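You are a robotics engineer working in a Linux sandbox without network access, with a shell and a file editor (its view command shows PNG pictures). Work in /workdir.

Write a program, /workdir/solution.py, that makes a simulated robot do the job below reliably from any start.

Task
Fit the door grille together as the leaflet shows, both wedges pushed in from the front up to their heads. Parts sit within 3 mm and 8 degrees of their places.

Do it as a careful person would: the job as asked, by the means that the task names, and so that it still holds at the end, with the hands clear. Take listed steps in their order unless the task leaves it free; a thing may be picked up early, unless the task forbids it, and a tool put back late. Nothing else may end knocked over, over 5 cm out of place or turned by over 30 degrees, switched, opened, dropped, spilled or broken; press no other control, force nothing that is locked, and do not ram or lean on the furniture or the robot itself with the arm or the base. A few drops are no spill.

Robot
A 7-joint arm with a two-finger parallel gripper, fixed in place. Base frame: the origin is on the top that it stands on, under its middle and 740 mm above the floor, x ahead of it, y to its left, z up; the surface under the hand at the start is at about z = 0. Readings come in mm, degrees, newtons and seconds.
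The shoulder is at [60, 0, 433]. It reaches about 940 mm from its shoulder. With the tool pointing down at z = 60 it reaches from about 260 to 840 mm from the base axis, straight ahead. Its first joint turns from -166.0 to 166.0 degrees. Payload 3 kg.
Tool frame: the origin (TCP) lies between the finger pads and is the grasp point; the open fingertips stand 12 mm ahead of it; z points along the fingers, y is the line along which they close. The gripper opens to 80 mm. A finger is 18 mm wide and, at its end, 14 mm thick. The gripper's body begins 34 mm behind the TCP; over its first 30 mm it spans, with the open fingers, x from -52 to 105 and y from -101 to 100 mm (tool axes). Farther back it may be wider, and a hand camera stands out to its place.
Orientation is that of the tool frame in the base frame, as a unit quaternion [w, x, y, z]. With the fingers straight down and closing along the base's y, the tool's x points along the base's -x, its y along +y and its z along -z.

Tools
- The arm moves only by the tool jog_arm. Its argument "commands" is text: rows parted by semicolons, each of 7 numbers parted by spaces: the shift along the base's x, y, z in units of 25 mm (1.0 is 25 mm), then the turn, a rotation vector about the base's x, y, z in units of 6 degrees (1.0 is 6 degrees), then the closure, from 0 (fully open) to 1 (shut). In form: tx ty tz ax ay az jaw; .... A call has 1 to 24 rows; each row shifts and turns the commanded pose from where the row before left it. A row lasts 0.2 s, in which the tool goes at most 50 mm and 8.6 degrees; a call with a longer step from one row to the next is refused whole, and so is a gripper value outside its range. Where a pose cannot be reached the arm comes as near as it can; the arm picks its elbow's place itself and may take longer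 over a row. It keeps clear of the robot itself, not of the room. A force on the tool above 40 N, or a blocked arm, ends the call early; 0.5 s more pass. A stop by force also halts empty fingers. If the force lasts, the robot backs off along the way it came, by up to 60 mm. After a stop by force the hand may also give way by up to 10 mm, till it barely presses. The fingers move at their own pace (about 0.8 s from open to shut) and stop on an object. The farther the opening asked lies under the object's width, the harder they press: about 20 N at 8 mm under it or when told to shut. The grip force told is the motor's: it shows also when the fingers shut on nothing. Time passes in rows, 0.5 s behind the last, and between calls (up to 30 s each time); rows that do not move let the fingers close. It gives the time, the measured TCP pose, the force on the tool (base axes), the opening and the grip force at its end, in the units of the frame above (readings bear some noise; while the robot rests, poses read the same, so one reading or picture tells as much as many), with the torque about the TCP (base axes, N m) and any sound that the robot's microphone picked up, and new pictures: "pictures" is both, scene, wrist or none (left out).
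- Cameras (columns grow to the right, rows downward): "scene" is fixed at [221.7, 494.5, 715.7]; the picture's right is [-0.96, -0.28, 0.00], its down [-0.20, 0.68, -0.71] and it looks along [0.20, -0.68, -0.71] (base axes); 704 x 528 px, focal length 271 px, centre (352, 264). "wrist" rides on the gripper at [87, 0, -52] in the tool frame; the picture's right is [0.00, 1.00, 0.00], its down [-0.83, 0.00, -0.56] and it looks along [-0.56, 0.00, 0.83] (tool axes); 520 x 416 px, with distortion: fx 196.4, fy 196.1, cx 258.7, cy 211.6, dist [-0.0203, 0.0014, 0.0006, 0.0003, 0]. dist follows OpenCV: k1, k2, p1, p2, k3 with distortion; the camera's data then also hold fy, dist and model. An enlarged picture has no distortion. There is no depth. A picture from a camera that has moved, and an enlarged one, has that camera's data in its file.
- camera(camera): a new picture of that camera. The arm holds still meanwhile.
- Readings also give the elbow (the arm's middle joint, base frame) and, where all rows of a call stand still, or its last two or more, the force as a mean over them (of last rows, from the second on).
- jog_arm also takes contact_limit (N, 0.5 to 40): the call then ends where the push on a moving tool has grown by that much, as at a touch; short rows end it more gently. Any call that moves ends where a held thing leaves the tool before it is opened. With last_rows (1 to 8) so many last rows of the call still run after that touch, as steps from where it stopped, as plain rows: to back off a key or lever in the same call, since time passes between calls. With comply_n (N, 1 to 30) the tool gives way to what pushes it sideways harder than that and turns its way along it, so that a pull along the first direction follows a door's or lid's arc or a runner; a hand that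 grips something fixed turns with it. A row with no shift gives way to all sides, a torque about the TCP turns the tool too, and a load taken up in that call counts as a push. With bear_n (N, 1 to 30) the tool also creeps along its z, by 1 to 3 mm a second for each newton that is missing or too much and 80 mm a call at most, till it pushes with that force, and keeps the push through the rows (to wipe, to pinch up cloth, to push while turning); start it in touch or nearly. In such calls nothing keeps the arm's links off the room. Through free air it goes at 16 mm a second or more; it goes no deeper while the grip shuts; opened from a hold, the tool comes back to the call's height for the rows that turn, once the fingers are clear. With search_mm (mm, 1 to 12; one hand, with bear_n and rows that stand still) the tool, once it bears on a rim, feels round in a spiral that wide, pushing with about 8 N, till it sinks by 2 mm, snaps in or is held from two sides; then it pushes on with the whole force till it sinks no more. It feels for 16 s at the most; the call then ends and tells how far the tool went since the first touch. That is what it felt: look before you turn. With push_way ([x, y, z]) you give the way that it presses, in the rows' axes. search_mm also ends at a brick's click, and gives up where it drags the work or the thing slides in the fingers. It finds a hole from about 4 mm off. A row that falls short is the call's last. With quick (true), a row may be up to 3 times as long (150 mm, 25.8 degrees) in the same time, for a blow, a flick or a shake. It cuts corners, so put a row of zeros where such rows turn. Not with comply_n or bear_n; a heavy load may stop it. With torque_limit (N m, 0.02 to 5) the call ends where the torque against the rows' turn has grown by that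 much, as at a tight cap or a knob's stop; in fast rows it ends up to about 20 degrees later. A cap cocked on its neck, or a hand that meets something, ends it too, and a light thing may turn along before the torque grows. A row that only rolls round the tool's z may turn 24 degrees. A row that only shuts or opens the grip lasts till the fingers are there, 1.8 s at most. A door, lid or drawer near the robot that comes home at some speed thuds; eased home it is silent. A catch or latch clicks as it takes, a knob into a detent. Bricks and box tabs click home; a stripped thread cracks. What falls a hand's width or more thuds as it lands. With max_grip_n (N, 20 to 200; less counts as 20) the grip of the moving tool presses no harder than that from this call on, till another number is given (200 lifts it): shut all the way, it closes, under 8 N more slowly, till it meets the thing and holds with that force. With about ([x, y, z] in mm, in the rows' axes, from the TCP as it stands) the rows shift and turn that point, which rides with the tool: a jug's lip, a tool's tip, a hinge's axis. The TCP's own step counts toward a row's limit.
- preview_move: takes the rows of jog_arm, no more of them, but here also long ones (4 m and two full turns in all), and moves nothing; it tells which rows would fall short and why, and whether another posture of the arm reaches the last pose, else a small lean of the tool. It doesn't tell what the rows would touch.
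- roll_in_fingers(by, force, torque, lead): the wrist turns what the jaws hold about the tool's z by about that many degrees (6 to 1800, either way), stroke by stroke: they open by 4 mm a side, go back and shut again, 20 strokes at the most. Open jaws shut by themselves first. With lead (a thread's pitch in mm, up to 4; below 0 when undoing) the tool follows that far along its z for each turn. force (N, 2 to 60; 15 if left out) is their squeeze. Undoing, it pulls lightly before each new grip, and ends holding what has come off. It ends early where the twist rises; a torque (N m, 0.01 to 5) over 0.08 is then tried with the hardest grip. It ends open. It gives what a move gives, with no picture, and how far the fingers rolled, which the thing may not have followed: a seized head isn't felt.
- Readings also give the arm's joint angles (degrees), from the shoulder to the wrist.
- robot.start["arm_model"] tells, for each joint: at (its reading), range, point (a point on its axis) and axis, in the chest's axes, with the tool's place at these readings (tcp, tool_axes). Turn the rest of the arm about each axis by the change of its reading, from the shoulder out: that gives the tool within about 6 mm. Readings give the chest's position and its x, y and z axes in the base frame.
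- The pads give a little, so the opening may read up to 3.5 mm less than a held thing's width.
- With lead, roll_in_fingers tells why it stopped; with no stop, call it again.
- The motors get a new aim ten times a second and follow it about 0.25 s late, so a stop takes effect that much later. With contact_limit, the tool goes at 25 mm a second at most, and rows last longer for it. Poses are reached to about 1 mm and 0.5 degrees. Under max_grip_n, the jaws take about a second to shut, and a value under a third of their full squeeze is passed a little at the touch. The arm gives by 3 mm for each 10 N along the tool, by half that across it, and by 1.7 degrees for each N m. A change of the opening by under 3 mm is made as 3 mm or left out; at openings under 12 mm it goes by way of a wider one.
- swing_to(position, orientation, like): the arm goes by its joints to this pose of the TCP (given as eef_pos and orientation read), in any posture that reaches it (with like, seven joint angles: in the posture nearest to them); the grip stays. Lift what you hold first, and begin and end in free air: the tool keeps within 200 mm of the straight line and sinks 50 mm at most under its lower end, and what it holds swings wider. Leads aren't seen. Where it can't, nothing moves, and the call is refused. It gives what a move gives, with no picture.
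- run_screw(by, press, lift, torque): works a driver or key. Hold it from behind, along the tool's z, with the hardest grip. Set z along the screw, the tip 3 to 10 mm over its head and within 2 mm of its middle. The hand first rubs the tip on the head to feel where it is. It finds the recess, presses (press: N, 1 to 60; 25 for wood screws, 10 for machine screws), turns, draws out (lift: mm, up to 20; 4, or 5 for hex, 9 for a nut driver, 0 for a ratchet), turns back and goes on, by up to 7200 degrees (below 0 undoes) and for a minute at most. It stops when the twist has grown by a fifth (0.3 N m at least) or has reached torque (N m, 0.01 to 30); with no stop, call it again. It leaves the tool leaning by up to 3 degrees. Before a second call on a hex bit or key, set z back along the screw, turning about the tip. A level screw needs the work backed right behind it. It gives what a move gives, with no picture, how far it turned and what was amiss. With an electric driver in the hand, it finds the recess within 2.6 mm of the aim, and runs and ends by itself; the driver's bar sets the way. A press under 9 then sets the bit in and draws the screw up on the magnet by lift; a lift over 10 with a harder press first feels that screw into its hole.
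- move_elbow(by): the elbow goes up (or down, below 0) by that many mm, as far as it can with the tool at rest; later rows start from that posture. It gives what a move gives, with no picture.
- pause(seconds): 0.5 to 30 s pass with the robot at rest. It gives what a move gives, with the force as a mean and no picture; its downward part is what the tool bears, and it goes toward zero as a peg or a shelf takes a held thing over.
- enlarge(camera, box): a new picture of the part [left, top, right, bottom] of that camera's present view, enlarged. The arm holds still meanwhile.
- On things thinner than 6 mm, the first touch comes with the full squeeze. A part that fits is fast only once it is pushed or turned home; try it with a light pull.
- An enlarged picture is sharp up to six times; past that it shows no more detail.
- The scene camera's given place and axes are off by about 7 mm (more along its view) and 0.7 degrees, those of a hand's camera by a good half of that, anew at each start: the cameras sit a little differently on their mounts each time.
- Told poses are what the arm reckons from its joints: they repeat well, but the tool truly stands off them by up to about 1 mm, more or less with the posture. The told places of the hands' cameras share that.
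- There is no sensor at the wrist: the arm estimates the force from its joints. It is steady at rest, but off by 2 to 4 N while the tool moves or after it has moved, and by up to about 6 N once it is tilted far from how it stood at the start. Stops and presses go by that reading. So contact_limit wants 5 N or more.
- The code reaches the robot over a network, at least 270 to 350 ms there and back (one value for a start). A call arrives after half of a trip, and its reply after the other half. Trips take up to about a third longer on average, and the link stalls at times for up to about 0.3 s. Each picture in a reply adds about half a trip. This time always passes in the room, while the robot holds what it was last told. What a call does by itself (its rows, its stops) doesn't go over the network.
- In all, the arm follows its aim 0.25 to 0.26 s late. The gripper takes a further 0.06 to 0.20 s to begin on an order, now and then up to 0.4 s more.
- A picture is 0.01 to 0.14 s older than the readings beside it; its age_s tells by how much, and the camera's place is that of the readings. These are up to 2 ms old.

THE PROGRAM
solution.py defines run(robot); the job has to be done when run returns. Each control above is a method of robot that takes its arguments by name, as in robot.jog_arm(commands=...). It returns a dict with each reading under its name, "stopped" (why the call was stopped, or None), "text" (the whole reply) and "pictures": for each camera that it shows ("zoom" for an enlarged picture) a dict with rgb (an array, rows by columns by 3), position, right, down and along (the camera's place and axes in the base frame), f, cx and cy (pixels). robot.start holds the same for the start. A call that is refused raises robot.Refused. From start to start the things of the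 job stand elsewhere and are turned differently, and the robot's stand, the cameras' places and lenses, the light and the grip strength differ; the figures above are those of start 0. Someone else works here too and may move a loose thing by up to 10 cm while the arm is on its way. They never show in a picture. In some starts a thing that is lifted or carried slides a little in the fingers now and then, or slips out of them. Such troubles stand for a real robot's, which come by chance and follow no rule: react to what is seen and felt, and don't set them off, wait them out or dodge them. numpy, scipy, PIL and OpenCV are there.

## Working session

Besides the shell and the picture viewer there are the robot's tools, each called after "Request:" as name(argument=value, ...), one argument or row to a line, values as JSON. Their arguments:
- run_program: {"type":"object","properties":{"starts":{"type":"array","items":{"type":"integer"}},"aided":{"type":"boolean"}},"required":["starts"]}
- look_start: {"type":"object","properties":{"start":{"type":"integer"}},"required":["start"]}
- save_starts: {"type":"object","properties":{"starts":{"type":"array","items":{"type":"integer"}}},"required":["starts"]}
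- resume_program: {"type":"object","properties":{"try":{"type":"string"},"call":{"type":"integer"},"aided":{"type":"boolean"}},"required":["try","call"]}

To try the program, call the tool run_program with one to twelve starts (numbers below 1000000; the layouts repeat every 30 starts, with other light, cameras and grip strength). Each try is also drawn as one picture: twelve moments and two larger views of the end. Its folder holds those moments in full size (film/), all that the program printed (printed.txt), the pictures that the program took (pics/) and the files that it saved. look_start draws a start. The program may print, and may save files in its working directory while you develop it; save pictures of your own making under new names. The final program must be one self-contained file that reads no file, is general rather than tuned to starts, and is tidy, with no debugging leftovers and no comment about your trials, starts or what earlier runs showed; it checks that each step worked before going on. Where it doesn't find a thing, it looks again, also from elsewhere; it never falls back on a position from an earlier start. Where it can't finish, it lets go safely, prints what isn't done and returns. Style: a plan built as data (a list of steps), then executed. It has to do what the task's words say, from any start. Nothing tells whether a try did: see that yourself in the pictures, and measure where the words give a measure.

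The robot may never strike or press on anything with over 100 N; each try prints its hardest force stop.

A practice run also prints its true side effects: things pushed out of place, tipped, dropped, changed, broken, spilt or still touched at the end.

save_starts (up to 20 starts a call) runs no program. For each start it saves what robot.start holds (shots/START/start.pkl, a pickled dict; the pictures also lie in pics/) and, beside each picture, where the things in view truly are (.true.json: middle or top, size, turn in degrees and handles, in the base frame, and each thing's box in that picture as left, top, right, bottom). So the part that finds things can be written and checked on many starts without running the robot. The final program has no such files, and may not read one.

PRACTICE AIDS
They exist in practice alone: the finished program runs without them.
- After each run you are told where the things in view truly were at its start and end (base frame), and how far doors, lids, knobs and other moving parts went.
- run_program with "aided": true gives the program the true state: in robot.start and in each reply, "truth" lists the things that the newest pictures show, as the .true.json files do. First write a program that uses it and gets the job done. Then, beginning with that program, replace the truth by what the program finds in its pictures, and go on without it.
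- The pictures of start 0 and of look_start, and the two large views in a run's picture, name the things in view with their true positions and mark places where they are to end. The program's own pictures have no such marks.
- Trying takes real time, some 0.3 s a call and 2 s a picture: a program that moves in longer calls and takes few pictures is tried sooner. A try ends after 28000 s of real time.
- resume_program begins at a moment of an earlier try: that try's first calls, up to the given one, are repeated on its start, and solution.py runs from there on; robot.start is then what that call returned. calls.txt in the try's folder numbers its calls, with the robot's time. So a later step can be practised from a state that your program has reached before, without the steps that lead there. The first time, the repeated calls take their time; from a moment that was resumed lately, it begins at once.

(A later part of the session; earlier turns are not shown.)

View /workdir/runs/030_start2/film/11_842s.png

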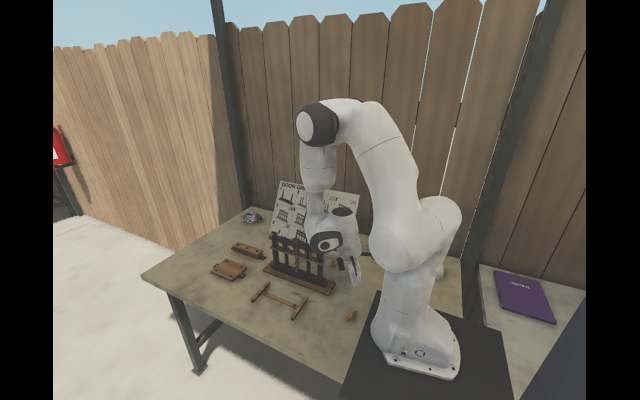

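```bash
cd /workdir; wc -l src/*.py; cat src/a_geom.py src/b_shapes.py src/c_vision.py
```

```text
   172 src/a_geom.py
    97 src/b_shapes.py
   252 src/c_vision.py
   149 src/d_kin.py
   124 src/e_arm.py
   180 src/f_find.py
   189 src/g_kinds.py
   392 src/h_bench.py
   176 src/i_choose.py
   331 src/j_job.py
  2062 total
import math
from collections import Counter
from contextlib import suppress
from copy import copy
from dataclasses import dataclass, field, replace
from functools import cache, cached_property
from itertools import cycle, islice, pairwise, product, zip_longest

import cv2
import numpy as np
from scipy import ndimage
from scipy.spatial import ConvexHull, cKDTree
from scipy.spatial.transform import Rotation

# ---------------------------------------------------------------------------
# Rigid poses: 4 x 4 matrices, millimetres and degrees
# ---------------------------------------------------------------------------

X, Y, Z = np.eye(3)


def shift(x=0.0, y=0.0, z=0.0):
    T = np.eye(4)
    T[:3, 3] = x, y, z
    return T


def turn(axis, degrees=1.0):
    T = np.eye(4)
    T[:3, :3] = Rotation.from_rotvec(np.asarray(axis, float) * degrees, degrees=True).as_matrix()
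    return T


def inv(T):
    out = np.eye(4)
    out[:3, :3] = T[:3, :3].T
    out[:3, 3] = -T[:3, :3].T @ T[:3, 3]
    return out


def apply(T, points):
    return np.asarray(points, float) @ T[:3, :3].T + T[:3, 3]


def both_ways(*values):
    return [sign * value for value in values for sign in (1, -1)]


def unit(v):
    return v / np.maximum(np.linalg.norm(v, axis=-1, keepdims=True), 1e-9)


def twist(T):
    """A pose as six numbers: its shift and its rotation vector."""
    return np.r_[T[:3, 3], Rotation.from_matrix(T[:3, :3]).as_rotvec(degrees=True)]


def untwist(six):
    return shift(*six[:3]) @ turn(six[3:])


def yaw_of(T):
    return math.degrees(math.atan2(T[1, 0], T[0, 0]))


def way_between(a, b):
    """The shift and the rotation vector, in the base's axes, that take pose a to pose b."""
    return np.r_[(b - a)[:3, 3], Rotation.from_matrix(b[:3, :3] @ a[:3, :3].T).as_rotvec(degrees=True)]


def apart(a, b):
    """How many millimetres and degrees lie between two poses."""
    return np.linalg.norm(way_between(a, b).reshape(2, 3), axis=1)


def angle(a, b):
    return math.degrees(math.acos(np.clip(unit(a) @ unit(b), -1, 1)))


# ---------------------------------------------------------------------------
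# Shapes: edges to match with pictures, convex pieces that hide and block
# ---------------------------------------------------------------------------

def rect(sx, sy, z, x=0.0, y=0.0):
    return [(x + i * sx / 2, y + j * sy / 2, z) for i, j in ((1, -1), (1, 1), (-1, 1), (-1, -1))]


def circle(d, z, x=0.0, y=0.0, n=24):
    a = np.arange(n) * 2 * np.pi / n
    return np.c_[x + d / 2 * np.cos(a), y + d / 2 * np.sin(a), np.full(n, z)]


class Shape:
    """A rigid body, put together from lofted pieces and from outlines on their faces."""

    def __init__(self):
        self.edges = np.zeros((0, 4, 3))    # start, end and the normals of the two faces
        self.pieces = []                    # corner points and planes of each convex piece
        self.skin = np.zeros((0, 2, 3))     # point and normal
        self.paint = np.zeros(0, int)       # colour class of each skin point

    def _add_edges(self, *columns):
        edges = np.stack(np.broadcast_arrays(*columns), -2).reshape(-1, 4, 3)
        self.edges = np.concatenate([self.edges, edges])

    def loft(self, rings, paint, at=np.eye(4), edged=True):
        """Joins cross sections, each listed anticlockwise, from the bottom up."""
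        rings = apply(at, np.array(rings, float))
        after = np.roll(rings, -1, 1)
        side = unit(np.cross(after[1:] - rings[:-1], rings[1:] - after[:-1]))
        caps = [sign * unit(np.cross(rings[i], after[i]).sum(0)) for i, sign in ((0, -1), (-1, 1))]
        caps = [np.broadcast_to(c, rings[:1].shape) for c in caps]
        faces = np.concatenate([caps[0], side, caps[1]])
        if edged:
            self._add_edges(rings[:-1], rings[1:], np.roll(side, 1, 1), side)
            self._add_edges(rings, after, faces[:-1], faces[1:])
        for low, high in pairwise(rings):
            if abs((high - low).mean(0) @ caps[1][0, 0]) > 0.2:
                corners = np.concatenate([low, high])
                self.pieces.append((corners, np.unique(ConvexHull(corners).equations.round(4), axis=0)))
        middles = rings.mean(1, keepdims=True) + 0 * rings
        lower = np.concatenate([middles[:1], rings])
        upper = np.concatenate([rings, middles[-1:]])
        self._add_skin(lower, upper, faces, paint)
        return self

    def _add_skin(self, lower, upper, normals, paint):
        quads = np.stack([lower, np.roll(lower, -1, 1), upper, np.roll(upper, -1, 1)], 2).reshape(-1, 4, 3)
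        area = np.linalg.norm(np.cross(quads[:, 3] - quads[:, 0], quads[:, 2] - quads[:, 1]), axis=1) / 2
        which = np.searchsorted(np.cumsum(area), np.arange(4, area.sum(), 8))
        u, v = (0.1 + 0.8 * ((np.arange(len(which)) * k) % 1)[:, None] for k in (0.7549, 0.5698))
        q = quads[which]
        points = (q[:, 0] * (1 - u) + q[:, 1] * u) * (1 - v) + (q[:, 2] * (1 - u) + q[:, 3] * u) * v
        self.skin = np.concatenate([self.skin, np.stack([points, normals.reshape(-1, 3)[which]], 1)])
        self.paint = np.r_[self.paint, np.full(len(which), paint)]

    def box(self, sx, sy, z0, z1, paint, x=0.0, y=0.0, **how):
        return self.loft([rect(sx, sy, z0, x, y), rect(sx, sy, z1, x, y)], paint, **how)

    def turned(self, profile, paint, **how):
        """A body of revolution from its (diameter, height) profile."""
        return self.loft([circle(d, z) for d, z in profile], paint, **how)

    def outline(self, points, normal, at=np.eye(4)):
        """The rim of a hole in a flat face."""
        points, normal = apply(at, points), at[:3, :3] @ normal
        self._add_edges(points, np.roll(points, -1, 0), normal, normal * (1 + 1e-3))
        return self

    @cached_property
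    def corners(self):
        return np.concatenate([corners for corners, _ in self.pieces])

    @cached_property
    def bounds(self):
        return np.array([self.corners.min(0), self.corners.max(0)])

    @cached_property
    def middle(self):
        return self.bounds.mean(0)

    @cached_property
    def spheres(self):
        """Middle and radius of a ball around each piece."""
        return np.array([(*c.mean(0), np.linalg.norm(c - c.mean(0), axis=1).max()) for c, _ in self.pieces])

    @cached_property
    def cloud(self):
        """Points spread over the surface, with the outermost corners among them."""
        spacing = 5 if np.ptp(self.bounds, axis=0).max() < 350 else 12
        points = np.concatenate([self.corners[ConvexHull(self.corners).vertices], self.corners, self.skin[:, 0]])
        return points[np.unique(np.round(points / spacing), axis=0, return_index=True)[1]]


# ---------------------------------------------------------------------------
# The kit. Each shape stands on its origin; the grille's front is the frame's -y
# ---------------------------------------------------------------------------

TABLE, WOOD, DARK, GREY, COPPER, BRASS, PAPER = range(7)
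POST, PITCH = 102, 50                       # from the grille's middle to a post, and from picket to picket
BAR, LEDGE, SHOULDER, POST_TOP = 34, 113.4, 161.2, 194    # heights on the frame
RAIL = 8                                    # thickness of a rail


def frame_shape():
    shape = Shape().box(305.6, 70, -0.8, 9.6, WOOD).box(235.7, 27.9, 9.6, BAR, DARK)
    for side in (-1, 1):
        x = side * POST
        shape.box(11.9, 23.8, 9.6, 25.8, COPPER, x=side * 123.9)
        shape.loft([rect(sx, sy, z, x) for sx, sy, z in (
            (17.1, 17.1, BAR), (17.1, 17.1, LEDGE), (13.5, 13.5, LEDGE), (13.5, 13.5, SHOULDER),
            (13.6, 7.9, SHOULDER), (13.6, 7.9, 187), (5, 3, POST_TOP))], DARK)
        for face in (-1, 1):
            slot = [(x + dx, face * 3.95, z) for dx, z in ((-3, 168.1), (3, 168.1), (3, 181.2), (-3, 181.2))]
            shape.outline(slot, face * Y)
    for k in (-1, 0, 1):
        shape.outline(circle(10.5, BAR, k * PITCH), Z)
    return shape


def rail_shape(width, post_hole, slots, paint):
    shape = Shape().box(236, width, 0, RAIL, paint)
    for z, normal in ((0, -Z), (RAIL, Z)):
        for k in (-1, 1):
            shape.outline(rect(15.5, post_hole, z, k * POST), normal)
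        for k in (-1, 0, 1):
            shape.outline(circle(11.5, z, k * PITCH), normal)
        for k in slots:
            shape.outline(rect(11, 7, z, k * PITCH), normal)
    return shape


def picket_shape(paint):
    peg = [(8, 0), (10, 1.5), (10, 22)]
    return Shape().turned(peg, paint).turned([(10, 101.6), (10, 166), (2.6, 174)], paint)


def ring_shape():
    upright = shift(z=25.8) @ turn(X, 90)
    shape = Shape().turned([(35.3, -4.1), (37.3, -3.1), (37.3, 3.1), (35.3, 4.1)], COPPER, at=upright)
    hollow = np.linalg.norm(shape.skin[:, 0, ::2] - (0, 25.8), axis=1) < 15
    shape.skin, shape.paint = shape.skin[~hollow], shape.paint[~hollow]
    for face in (-1, 1):
        shape.outline(circle(28.6, face * 4.1), face * Z, upright)
    return shape.box(18, 9.5, 7, 10, COPPER).loft([rect(8, 4, 0), rect(10, 6, 1.5), rect(10, 6, 7)], COPPER)


def wedge_shape():
    tongue = [rect(width, top - bottom, y, 0, -(top + bottom) / 2)
              for width, bottom, top, y in ((4.9, 0, 11.8, -5.3), (4.9, 0, 8, 20), (2, 1, 6, 25))]
    return Shape().box(12, 19.7, 0, 19, BRASS, y=-15.15).loft(tongue, BRASS, at=turn(X, -90))


def ball_shape():
    ball = [(21.6 * math.cos(a), 31.5 + 10.8 * math.sin(a)) for a in np.radians([*range(-60, 90, 15), 87])]
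    return Shape().turned([(19, 0), (19, 18), (14.5, 18), *ball], BRASS)


def pads_shape():
    """The edges of the open finger tips that show best from the wrist, in the tool frame."""
    shape = Shape()
    for side in (-1, 1):
        shape.box(10, 6, -3, 7, DARK, y=side * 45, edged=False)
        for edge in (((8.75, 43, 9.67), (8.75, 51, 9.67)), ((8.75, 49.43, 8), (8.75, 49.43, -4)),
                     ((-8.75, 42, -5.5), (-8.75, 47, -5.5))):
            shape.outline(np.multiply(edge, (1, side, 1)), X)
    return shape


FRAME = frame_shape()
PADS = pads_shape()
RACK = Shape().box(149.5, 36, 0, 30, WOOD).box(190, 22, 0, 3, DARK)
TRAY = Shape().box(120, 90, 0, 14, WOOD).box(160, 22, 0, 3, DARK)
REST = Shape().box(158, 15.5, 0, 6, WOOD).box(12, 105, 0, 12, WOOD, x=-85).box(12, 105, 0, 12, WOOD, x=85)
LEAFLET = Shape().loft([rect(420, 3, 0, y=-95), rect(420, 3, 265, y=53.5)], PAPER)
TWISTED = (picket_shape(DARK).box(11.9, 11.9, 22, 28, DARK).box(11.9, 11.9, 94, 101.6, DARK)
           .turned([(14, 28), (14, 94)], DARK, edged=False))
BEADED = picket_shape(GREY).turned([(15.9, 22), (15.9, 25.5), (11.9, 31), (11.9, 52.5), (20.9, 58.4), (20.9, 63.6),
                                    (11.9, 70.8), (11.9, 93.3), (15.9, 97.6), (15.9, 101.6)], GREY)
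SLOTTED = rail_shape(24, 15.5, (-1.5, -0.5, 0.5, 1.5), GREY)
CAP = rail_shape(28, 9.3, (), DARK)
RING = ring_shape()
WEDGE = wedge_shape()
BALL = ball_shape()
BUD = Shape().turned([(19, 0), (19, 18), (15.3, 18), (10.5, 23.6), (15.7, 25.7), (19, 27), (17.8, 33), (10.2, 40.8),
                      (4, 44)], GREY)
STAND = (Shape().box(347, 347, 72, 100, DARK, x=-21.5, y=38.5).turned([(230, 0), (230, 72)], DARK)
         .turned([(190, 100), (190, 150), (130, 240), (130, 500)], PAPER, at=shift(45)))
BODY = Shape().turned([(190, 150), (190, 620)], PAPER, at=shift(45))     # the robot keeps its swings well off itself


# ---------------------------------------------------------------------------
# Pictures and the fitting of shapes to them
# ---------------------------------------------------------------------------

PIXEL_ORIGIN = 0.5
EDGE_CONTRAST = 0.06
TABLE_LIKE = ((0.5, 0.09, 0.09), (0.4, 0.04, 0.05), (0.4, 0.025, 0.035))    # ever closer bounds on its colour
HUES = np.array([0, 1, 2, 2, 3, 4, 2])      # paints of one hue differ in brightness alone
COLOURS = np.array([                        # mean and spread of each paint's colour, relative to the table's
    [(-0.05, 0.00, 0.005), (0.22, 0.022, 0.030)],
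    [(-0.29, 0.115, -0.045), (0.22, 0.040, 0.060)],
    [(-0.53, -0.035, 0.135), (0.20, 0.030, 0.040)],
    [(-0.28, -0.030, 0.100), (0.28, 0.030, 0.038)],
    [(-0.38, 0.29, 0.00), (0.25, 0.080, 0.100)],
    [(-0.15, 0.14, -0.27), (0.35, 0.050, 0.105)],
    [(0.12, -0.04, 0.10), (0.17, 0.030, 0.035)]], np.float32)


def paint_odds(colours):
    colours = colours.clip((-0.7, -0.06, -0.32), (1, 0.3, 0.15)).astype(np.float32)
    likeness = np.array([np.exp(-0.5 * (((colours - mean) / spread) ** 2).sum(2)) for mean, spread in COLOURS])
    rivals = np.tensordot(HUES[:, None] != HUES, likeness, 1)
    return (likeness / (likeness + rivals + 0.03)).astype(np.float16)


@dataclass(eq=False)
class Thing:
    """A shape at a pose. slack is how far the pose may be off, along and about the axes of pivot."""
    name: str
    shape: Shape
    pose: np.ndarray
    slack: tuple = (0, 0, 0, 0, 0, 0)
    pivot: np.ndarray = field(default_factory=lambda: np.eye(4))

    @property
    def middle(self):
        return apply(self.pose, self.shape.middle)

    @property
    def corners(self):
        return apply(self.pose, self.shape.corners)

    @property
    def cloud(self):
        return apply(self.pose, self.shape.cloud)


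@dataclass(eq=False)
class Mount:
    """How a camera truly sits, in the axes of its told place, and in what colour it shows the table."""
    slack: tuple
    pose: np.ndarray = field(default_factory=lambda: np.eye(4))
    table_colour: np.ndarray = None
    pivot: np.ndarray = field(default_factory=lambda: np.eye(4))


class View:
    """A picture, freed from distortion, with its camera. hand lists what of the robot is in view."""

    def __init__(self, picture, mount, hand=()):
        rgb = np.ascontiguousarray(picture["rgb"])
        self.f = np.array([picture["f"], picture.get("fy", picture["f"])], float)
        self.c = np.array([picture["cx"], picture["cy"]], float) - PIXEL_ORIGIN
        if picture.get("dist") is not None:
            K = np.array([[self.f[0], 0, self.c[0]], [0, self.f[1], self.c[1]], [0, 0, 1]])
            rgb = cv2.undistort(rgb, K, np.array(picture["dist"], float))
        self.rgb, self.mount, self.hand = rgb, mount, list(hand)
        self.scenery = None                 # in a picture from close by: the things that are known to cover the table
        self.size = np.array(rgb.shape[1::-1])
        self.told = shift(*picture["position"])
        self.told[:3, :3] = Rotation.from_matrix(
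            np.array([picture["right"], picture["down"], picture["along"]], float).T).as_matrix()
        self.tone = np.log(cv2.GaussianBlur(rgb.astype(np.float32), (0, 0), 0.8) + 25)

    @property
    def pose(self):
        return self.told @ self.mount.pose

    @property
    def colours(self):
        """Brightness, redness and blueness of each pixel."""
        red, green, blue = np.log(cv2.GaussianBlur(self.rgb.astype(np.float32), (0, 0), 0.8) + 10).transpose(2, 0, 1)
        return np.dstack([(red + green + blue) / 3, red - green, blue - green])

    def lights(self, colours):
        """What the bare table tells of the light: its brightness and, from close by, the tint of the hand's shadow."""
        colours = colours[4::8, 4::8]
        table = (np.abs(colours) < TABLE_LIKE[-1]).all(2)
        yield np.median(colours[table, 0]) * X if table.mean() > 0.1 else 0
        if self.scenery:
            tint, free = 0, self.unexplained(self.scenery)[4::8, 4::8]
            for reach in TABLE_LIKE:
                table = free * (np.abs(colours - tint) < reach).all(2)
                tint = (cv2.GaussianBlur(table[..., None] * colours, (0, 0), 8)
                        / (cv2.GaussianBlur(table, (0, 0), 8)[..., None] + 0.03))
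            yield cv2.resize(tint, tuple(self.size))

    @cached_property
    def paints(self):
        """For each paint a picture that tells, from 0 to 1, how well each pixel suits it."""
        colours = self.colours - self.mount.table_colour
        return np.max([paint_odds(colours - light) for light in self.lights(colours)], 0)

    def index(self, points):
        """Row and column of the pixel that shows each point; those out of sight get the picture's border."""
        camera = np.c_[np.diag([*self.f, 0])[:, :2], [*self.c + 0.5, 1]] @ inv(self.pose)[:3]
        u, v, depth = np.tensordot(camera[:, :3].astype(np.float32), points.astype(np.float32), (1, -1)) + (
            camera[:, 3].astype(np.float32).reshape(3, *[1] * (points.ndim - 1)))
        depth = depth.clip(1e-3)
        return (v / depth).clip(0, self.size[1] - 1).astype(int), (u / depth).clip(0, self.size[0] - 1).astype(int)

    def unexplained(self, things):
        """A mask of the pixels that show none of these things, without the picture's border."""
        mask = np.pad(np.ones(self.size[::-1] - 4, np.uint8), 2)
        for thing in [*things, *self.hand]:
            for corners, _ in thing.shape.pieces:
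                pixels, depth = self.project(apply(thing.pose, corners))
                if depth.min() > 5:
                    cv2.fillConvexPoly(mask, cv2.convexHull(pixels.round().astype(np.int32)), 0)
        return mask.astype(np.float32)

    def project(self, points):
        local = apply(inv(self.pose), points)
        depth = np.maximum(local[..., 2:], 1e-3)
        return local[..., :2] / depth * self.f + self.c, depth[..., 0]

    def shows(self, pixels, margin=3):
        return ((pixels >= margin) & (pixels <= self.size - 1 - margin)).all(-1)

    def box_around(self, points):
        """The part of the picture to enlarge for these points, or None where they fill most of it."""
        pixels = self.project(points)[0].clip(0, self.size)
        share = max(((np.ptp(pixels, axis=0) + 16) / self.size).max(), 1 / 6)
        if share > 0.8:
            return None
        corner = ((pixels.min(0) + pixels.max(0) - share * self.size) / 2).clip(0, (1 - share) * self.size)
        return [round(v) for v in (*corner, *(corner + share * self.size))]

    def on_plane(self, pixels, z):
        rays = np.concatenate([(pixels - self.c) / self.f, np.ones_like(pixels[..., :1])], -1) @ self.pose[:3, :3].T
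        return self.pose[:3, 3] + rays * ((z - self.pose[2, 3]) / np.minimum(rays[..., 2:], -1e-3))

    def hidden(self, points, things):
        """Which points have a piece of one of these things between them and the camera."""
        out = np.zeros(len(points), bool)
        for thing in [*things, *self.hand]:
            back = inv(thing.pose)
            eye, ends = apply(back, self.pose[:3, 3]), apply(back, points)
            to_pieces, radii = thing.shape.spheres[:, :3] - eye, thing.shape.spheres[:, 3]
            grazed = (to_pieces ** 2).sum(1) - (unit(ends - eye) @ to_pieces.T) ** 2 < radii ** 2
            for k in np.flatnonzero(grazed.any(0)):
                near, planes = np.flatnonzero(grazed[:, k] & ~out), thing.shape.pieces[k][1]
                start = planes[:, :3] @ eye + planes[:, 3] + 0.3
                slope = (ends[near] - eye) @ planes[:, :3].T
                cut = -start / np.where(np.abs(slope) < 1e-9, 1e-9, slope)
                enter = np.where(slope < 0, cut, 0).max(1, initial=0)
                out[near] = enter < np.where(slope >= 0, cut, 1).min(1, initial=1)
        return out

    def contour(self, thing, others=(), spacing=5.0):
        """Evenly spread points on the edges of a thing that should show, with their directions.

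        Both are in the thing's own frame; the third result tells which lie on its outline or round a hole."""
        a, b, n1, n2 = thing.shape.edges.transpose(1, 0, 2)
        to_eye = apply(inv(thing.pose), self.pose[:3, 3]) - a
        s1, s2 = (n1 * to_eye).sum(1), (n2 * to_eye).sum(1)
        bend = (n1 * n2).sum(1)
        rim = ((s1 > 0) != (s2 > 0)) | ((s1 > 0) & (bend > 1.0005))
        live = np.flatnonzero(rim | ((s1 > 0) & (bend < 0.87)))
        sight = unit(to_eye[live])
        length = np.linalg.norm(np.cross(b[live] - a[live], sight), axis=1)
        length *= self.f[0] / np.linalg.norm(to_eye[live] - (b[live] - a[live]) / 2, axis=1)
        ends = np.cumsum(length)
        along = np.arange(spacing / 2, length.sum(), spacing)
        k = np.minimum(np.searchsorted(ends, along), len(live) - 1)
        part, k = 1 - (ends[k] - along) / length[k], live[k]
        points = a[k] + (b[k] - a[k]) * part[:, None]
        world = apply(thing.pose, points)
        keep = np.flatnonzero(self.shows(self.project(world)[0]))
        keep = keep[~self.hidden(world[keep], [thing, *others])]
        return points[keep], unit(b[k] - a[k])[keep], rim[k][keep]

    def across(self, points, directions):
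        """Pixels of points on edges, and the picture's unit vectors across those edges."""
        pixels = self.project(points)[0]
        along = unit(self.project(points + 0.1 * directions)[0] - pixels)
        return pixels, along[:, ::-1] * (1, -1)

    def nearest_edges(self, pixels, normals, reach):
        """Looks along each normal for the best edge: its offset in pixels and its strength (0 to 1)."""
        n = int(np.clip(np.ceil(np.max(reach)), 2, 40))
        steps = np.arange(-n - 2, n + 3)
        line = pixels[:, None] + normals[:, None] * steps[:, None]
        beside = (normals[:, ::-1] * (1.5, -1.5))[:, None]
        profile = sum(cv2.remap(self.tone, (line + k * beside).astype(np.float32), None, cv2.INTER_LINEAR,
                                borderMode=cv2.BORDER_REPLICATE) for k in (-1, 0, 1)) / 3
        slope = np.linalg.norm(profile[:, 2:] - profile[:, :-2], axis=2)
        left, mid, right = slope[:, :-2], slope[:, 1:-1], slope[:, 2:]
        offset = steps[2:-2] + 0.5 * (right - left) / np.maximum(2 * mid - left - right, 1e-6)
        strength = ((mid > left) & (mid >= right)) * mid ** 2 / (mid ** 2 + EDGE_CONTRAST ** 2)
        best = np.argmax(strength * np.exp(-2 * (offset / np.reshape(reach, (-1, 1))) ** 2), 1)
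        rows = np.arange(len(best))
        return offset[rows, best].clip(-n, n), strength[rows, best]


def match(view, thing, others, reach_mm, spacing=5.0):
    """Pairs a thing's edges with a picture's: points, gradients, offsets (pixels) and weights."""
    points, directions, _ = view.contour(thing, others, spacing)
    if not len(points):
        return None
    points = apply(thing.pose, points)
    pixels, normals = view.across(points, directions @ thing.pose[:3, :3].T)
    local = apply(inv(view.pose), points)
    scale = view.f[0] / local[:, 2]
    reach = np.maximum(reach_mm * scale, 1.5)
    offset, strength = view.nearest_edges(pixels, normals, reach)
    gradient = np.c_[normals, -(normals * local[:, :2]).sum(1) / local[:, 2]] * scale[:, None]
    weight = strength * np.maximum(1 - (offset / reach) ** 2, 0) ** 2
    return points, gradient @ view.pose[:3, :3].T, offset, weight


def jacobian(pose, points, gradient):
    """How the offsets change as a frame shifts along and turns about its own axes."""
    R = pose[:3, :3]
    return np.c_[gradient @ R, np.cross(points - pose[:3, 3], gradient) @ R * math.pi / 180]


def fit(things, views, others=(), mounts=(), reaches=(3, 2, 1.5, 1, 0.7, 0.5, 0.5), spacing=5.0):
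    """Moves things, and the mounts given, within their slack until their edges lie on the pictures'."""
    free = [*things, *mounts]
    column = {id(item): 6 * i for i, item in enumerate(free)}
    origins = [item.pose @ item.pivot for item in free]
    stiffness = 1 / np.maximum(np.concatenate([item.slack for item in free]), 1e-4) ** 2
    for reach in reaches:
        H = np.diag(stiffness)
        g = -stiffness * np.concatenate([twist(inv(o) @ item.pose @ item.pivot) for o, item in zip(origins, free)])
        for view in views:
            for thing in things:
                found = match(view, thing, [t for t in (*things, *others) if t is not thing], reach, spacing)
                if found is None:
                    continue
                points, gradient, offset, weight = found
                J = np.zeros((len(points), len(g)))
                J[:, column[id(thing)]:][:, :6] = jacobian(thing.pose @ thing.pivot, points, gradient)
                if view.mount in mounts:
                    J[:, column[id(view.mount)]:][:, :6] = -jacobian(view.pose @ view.mount.pivot, points, gradient)
                H += J.T @ (J * weight[:, None])
                g += J.T @ (offset * weight)
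        for item, step in zip(free, np.linalg.solve(H, g).reshape(-1, 6)):
            item.pose = item.pose @ item.pivot @ untwist(step) @ inv(item.pivot)
```

```bash
cd /workdir; cat src/d_kin.py src/e_arm.py
```

```text
# ---------------------------------------------------------------------------
# The arm's joints
# ---------------------------------------------------------------------------

DOWN = np.diag([-1.0, 1.0, -1.0, 1.0])      # fingers straight down, camera towards the base's -x
WRIST = np.array([(-125, 52), (-165, 55), (-215, 56)])      # balls round the arm: place on the tool's z, radius
FOREARM = np.array([(0, 0, 58), (0, 45, 62), (0, 85, 62), (-60, 85, 52), (-120, 75, 52), (-70, 10, 52),
                    (-170, 35, 62), (-230, 0, 66), (-300, 0, 66)])  # places along joints 5 and 6, radius


class Chain:
    """Forward and inverse kinematics, with the upper arm and the forearm rolled as little as may be."""

    STIFF = np.array([0, 0, 4, 0, 1, 0, 0])

    def __init__(self, start):
        model = start["arm_model"]
        chest = shift(*start["chest position"])
        chest[:3, :3] = np.transpose(start["chest axes"])
        tool = shift(*model["tcp"])
        tool[:3, :3] = Rotation.from_matrix(np.transpose(model["tool_axes"])).as_matrix()
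        self.tool = chest @ tool
        self.at = np.array(model["at"], float)
        self.points = apply(chest, model["point"])
        self.axes = unit(np.array(model["axis"], float) @ chest[:3, :3].T)
        self.cross = np.array([np.cross(np.eye(3), axis) for axis in self.axes])
        self.low, self.high = np.transpose(model["range"]) + [[8, 5, 8, 34, 8, 8, 10], [-8, -5, -8, -2, -8, -8, -10]]

    def forward(self, joints):
        """The tool's pose, and a point on each joint's axis with its direction."""
        change = np.radians(joints - self.at)[:, None, None]
        turns = np.eye(3) + np.sin(change) * self.cross + (1 - np.cos(change)) * (self.cross @ self.cross)
        T, step, points, axes = np.eye(4), np.eye(4), np.empty((7, 3)), np.empty((7, 3))
        for i, (R, point, axis) in enumerate(zip(turns, self.points, self.axes)):
            points[i], axes[i] = T[:3, :3] @ point + T[:3, 3], T[:3, :3] @ axis
            step[:3, :3], step[:3, 3] = R, point - R @ point
            T = T @ step
        return T @ self.tool, points, axes

    def solve(self, pose, near=None):
        """Joint angles that reach a pose, or None. With near, the solution next to that posture."""
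        if near is None:
            wrist = apply(pose, [0, 0, -200]) - self.points[0]
            joints = np.array([math.degrees(math.atan2(wrist[1], wrist[0])), 15, 0, 120, 0, 45, 0])
            left = inv(self.forward(joints)[0]) @ pose
            joints[6] = math.degrees(math.atan2(left[1, 0] - left[0, 1], left[0, 0] + left[1, 1]))
        else:
            joints = np.array(near, float)
        for _ in range(30):
            tool, points, axes = self.forward(joints)
            miss = np.r_[(pose - tool)[:3, 3] / 300, Rotation.from_matrix((pose @ tool.T)[:3, :3]
                         - np.outer(pose[:3, 3], tool[:3, 3])).as_rotvec()]
            J = np.c_[np.cross(axes, tool[:3, 3] - points) / 300, axes].T
            u, gains, v = np.linalg.svd(J)
            step = np.degrees((miss @ u * gains / (gains ** 2 + 1e-4)) @ v[:6])
            step -= v[6] * (v[6] @ (self.STIFF * (joints + step))) / (v[6] @ (self.STIFF * v[6]) + 0.2)
            if np.abs(miss).max() < 2e-4 and np.abs(step).max() < 0.3:
                if near is None:
                    joints[6] = (joints[6] - self.low[6] + 20) % 360 + self.low[6] - 20
                return joints if ((joints >= self.low) & (joints <= self.high)).all() else None
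            joints += step * min(1, 30 / np.abs(step).max())
        return None


def hand_boxes(opening):
    """The hand as boxes in the tool frame: lower and upper corners."""
    w = opening / 2
    fingers = [[(-9, w, -7), (9, w + 14.5, 12)], [(-10.5, w, -20), (10.5, w + 20, -7)],
               [(-11, w, -34), (11, w + 26, -20)]]
    mirrored = [[(low[0], -high[1], low[2]), (high[0], -low[1], high[2])] for low, high in fingers]
    body = [[(-23, -104, -100), (23, 104, -32)], [(-31, -100, -102), (31, 100, -55)],
            [(-53, -28, -92), (0, 28, -47)], [(87, -21, -80), (112, 21, -39)],
            [(69, -21, -90), (100, 21, -51)], [(0, -12, -108), (90, 12, -66)], [(-26, -95, -145), (26, 95, -100)]]
    return np.array(fingers + mirrored + body, float)


def hand_shape(opening):
    shape = Shape()
    for low, high in hand_boxes(opening)[:7]:
        shape.box(*(high - low + 1)[:2], low[2], high[2] + 0.5, DARK, *((high + low) / 2)[:2], edged=False)
    return shape


def box_gaps(points, boxes):
    """For each box, how far it stays from the nearest of these points (40 mm at most)."""
    points = points[((points > boxes[:, 0].min(0) - 40) & (points < boxes[:, 1].max(0) + 40)).all(1)]
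    outside = np.abs(points[:, None] - boxes.mean(1)) - (boxes[:, 1] - boxes[:, 0]) / 2
    return (np.linalg.norm(np.maximum(outside, 0), axis=2) + np.minimum(outside.max(2), 0)).min(0, initial=40)


def between(a, b, spacing):
    """Poses along the straight way from a to b."""
    way = way_between(a, b)
    count = math.ceil((apart(a, b) * (1, 2)).max() / spacing) + 1
    return [shift(*(a[:3, 3] + k * way[:3])) @ turn(way[3:], k) @ shift(*-a[:3, 3]) @ a
            for k in np.linspace(0, 1, count)]


class Room:
    """Everything the arm has to keep off: points on things, and planes such as the table top."""

    LEAST = np.array([0.5, 0.5, 1.0])       # gaps that the fingers, the hand's body and a load must keep

    def __init__(self, chain, cloud, planes):
        self.chain, self.cloud, self.tree, self.planes = chain, cloud, cKDTree(cloud), np.array(planes, float)

    def box_gaps(self, pose, boxes):
        normals, offsets = self.planes[:, :3], self.planes[:, 3]
        to_planes = (apply(pose, boxes.mean(1)) @ normals.T + offsets
                     - (boxes[:, 1] - boxes[:, 0]) / 2 @ np.abs(normals @ pose[:3, :3]).T)
        return np.minimum(box_gaps(apply(inv(pose), self.cloud), boxes), to_planes.min(1))

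    def gaps(self, pose, opening, load=None):
        """How far the fingers, the hand's body and a load, given in the tool frame, stay from everything."""
        hand = self.box_gaps(pose, hand_boxes(opening))
        carried = 40 if load is None else self.box_gaps(pose @ load.pose, load.shape.bounds[None])[0]
        return np.array([hand[:6].min(), hand[6:].min(), carried])

    def links_gap(self, joints):
        """How far the wrist and the forearm stay from everything. A straight wrist may be rolled any way."""
        tool, points, axes = self.chain.forward(joints)
        centres = np.concatenate([apply(tool, WRIST[:, :1] * Z), points[4] + FOREARM[:, :2] @ axes[4:6]])
        room = np.c_[self.tree.query(centres)[0], centres @ self.planes[:, :3].T + self.planes[:, 3]]
        doubt = FOREARM[:, 1] / 2 * max(0, 1 - abs(joints[5]) / 25)
        return (room.min(1) - np.r_[WRIST[:, 1], FOREARM[:, 2] + doubt]).min()

    def toll(self, poses, opening, load=None, least=LEAST, joints=None):
        """How awkward it is to pass through these poses in straight lines: infinite where it can't be done."""
        gaps, bend = np.full(3, 40.0), 0.0
        for pose in (poses[-1], *(p for a, b in pairwise(poses) for p in between(a, b, 12))):
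            gaps = np.minimum(gaps, self.gaps(pose, opening, load))
            if (gaps < least).any():
                return math.inf
        for pose in poses:
            before, joints = joints, self.chain.solve(pose, joints)
            if joints is None or (gap := self.links_gap(joints)) < 0:
                return math.inf
            bend = max(bend, abs(joints[4]) - 50, 2 * abs(joints[2]) - 50, 60 - 4 * gap,
                       0 if before is None else 2 * np.abs(joints - before).max() - 50)
        return ((3, 14) - gaps[:2]).clip(0) @ (0.3, 0.2) + ((1, 4) - gaps[:2]).clip(0) @ (6, 2) + bend / 15

    def swing_is_free(self, first, last, opening, load=None, leeway=0):
        """Whether the joints can go straight from one posture to the other."""
        path = np.linspace(first, last, int((np.abs(last - first) * (4, 4, 4, 4, 2, 2, 1)).max() / 9) + 2)
        margins = 16 - leeway + 14 * np.sin(np.linspace(0, np.pi, len(path))) * min(1, len(path) / 12)
        return all(self.gaps(self.chain.forward(joints)[0], opening, load).min() >= margin
                   and self.links_gap(joints) >= 5 - leeway for joints, margin in zip(path, margins))


# ---------------------------------------------------------------------------
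# Moving the arm and taking pictures
# ---------------------------------------------------------------------------

EMPTY = 2.0                                 # an opening under which the fingers hold nothing


class Setback(Exception):
    """A move or a check went wrong; the step has to be looked at anew."""


class Slip(Setback):
    def __init__(self):
        super().__init__("it has left the fingers")


class Arm:
    """The robot's calls in terms of poses. aim is the commanded pose, pose the measured one."""

    def __init__(self, robot):
        self.robot, self.chain = robot, Chain(robot.start)
        self.mount = Mount((4, 4, 4, 0.5, 0.5, 0.5))
        self.opening = 80.0
        self.note(robot.start)
        self.aim = self.pose
        self.lens = View(robot.start["pictures"]["wrist"], self.mount)
        self.camera_readings = [twist(inv(self.pose) @ self.lens.told)]

    @property
    def camera(self):
        """The wrist camera's told place in the tool frame."""
        return untwist(np.median(self.camera_readings, 0))

    @property
    def span(self):
        """How far the fingers stand apart."""
        return max(self.opening, self.width)

    @property
    def lag(self):
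        """Where the aim lies as seen from the measured pose; it stays about the same while the arm goes on."""
        return inv(self.pose) @ self.aim

    def note(self, reply):
        """Takes over a reply's readings; tells whether the call ran to its end."""
        self.pose = shift(*reply["eef_pos"])
        self.pose[:3, :3] = Rotation.from_quat(np.roll(reply["orientation"], -1)).as_matrix()
        self.joints, self.width = np.array(reply["joint angles"], float), reply["grip_width"]
        self.force = np.array(reply["ft_force"], float)
        if reply["stopped"]:
            self.aim = self.pose
            if "left the tool" in reply["stopped"]:
                raise Slip()
        return not reply["stopped"]

    def rows(self, steps):
        return ";".join(" ".join(f"{v:.5f}" for v in (*step[:3] / 25, *step[3:] / 6, 1 - self.opening / 80))
                        for step in steps)

    def jog(self, steps, **options):
        return all(self.note(self.robot.jog_arm(commands=self.rows(steps[i:i + 24]), pictures="none", **options))
                   for i in range(0, len(steps), 24))

    def line(self, *goals, pace=25.0, **options):
        """Goes straight from pose to pose, pace mm a row; tells whether it got there unhindered."""
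        steps = []
        for goal in goals:
            count = max(1, math.ceil((apart(self.aim, goal) / (pace, 5)).max()))
            steps += [way_between(self.aim, goal) / count] * count
            self.aim = goal
        return self.jog(steps, **options)

    def reaches(self, *goals):
        """Whether the robot itself expects to get through these poses."""
        steps = [way_between(a, b) for a, b in pairwise([self.aim, *goals])]
        return "fall short" not in self.robot.preview_move(commands=self.rows(steps))["text"]

    def swing(self, last):
        """Goes by the joints to a posture, or along the same way by short straight lines."""
        goal = self.chain.forward(last)[0]
        quaternion = np.roll(Rotation.from_matrix(goal[:3, :3]).as_quat(), 1)
        try:
            reply = self.robot.swing_to(position=goal[:3, 3].tolist(), orientation=quaternion.tolist(),
                                        like=last.tolist())
        except self.robot.Refused:
            postures = np.linspace(self.joints, last, 2 + int(np.abs(last - self.joints).max() / 10))
            return self.line(*(self.chain.forward(joints)[0] for joints in postures[1:]))
        self.aim = goal
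        return self.note(reply)

    def jaws(self, opening):
        if opening != self.opening:
            self.opening = float(opening)
            self.jog([np.zeros(6)])

    def wait(self):
        self.note(self.robot.pause(seconds=1.5))

    def view(self, points=None):
        """A picture from the wrist, enlarged to the part that shows these points if that gains anything."""
        box = None
        if points is not None:
            self.lens.told = self.pose @ self.camera
            box = self.lens.box_around(points)
        reply = self.robot.camera(camera="wrist") if box is None else self.robot.enlarge(camera="wrist", box=box)
        view = View(reply["pictures"]["wrist" if box is None else "zoom"], self.mount)
        self.camera_readings.append(twist(inv(self.pose) @ view.told))
        self.pose = view.told @ inv(self.camera)
        view.hand = [Thing("hand", hand_shape(self.width), self.pose)]
        return view

    def pad_views(self):
        """Pictures of the open finger tips, with the camera placed in the tool frame."""
        views = [self.view(apply(self.pose, corners * (2, 1, 2))) for corners, _ in PADS.pieces]
        for view in views:
            view.told, view.hand = self.camera, []
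        return views

    def facing(self, point, distance, yaw, tilt):
        """The tool pose from which the wrist camera looks at a point."""
        pose = turn(Z, yaw) @ turn(Y, tilt) @ DOWN
        return shift(*(point - apply(pose @ self.camera, Z * distance))) @ pose
```

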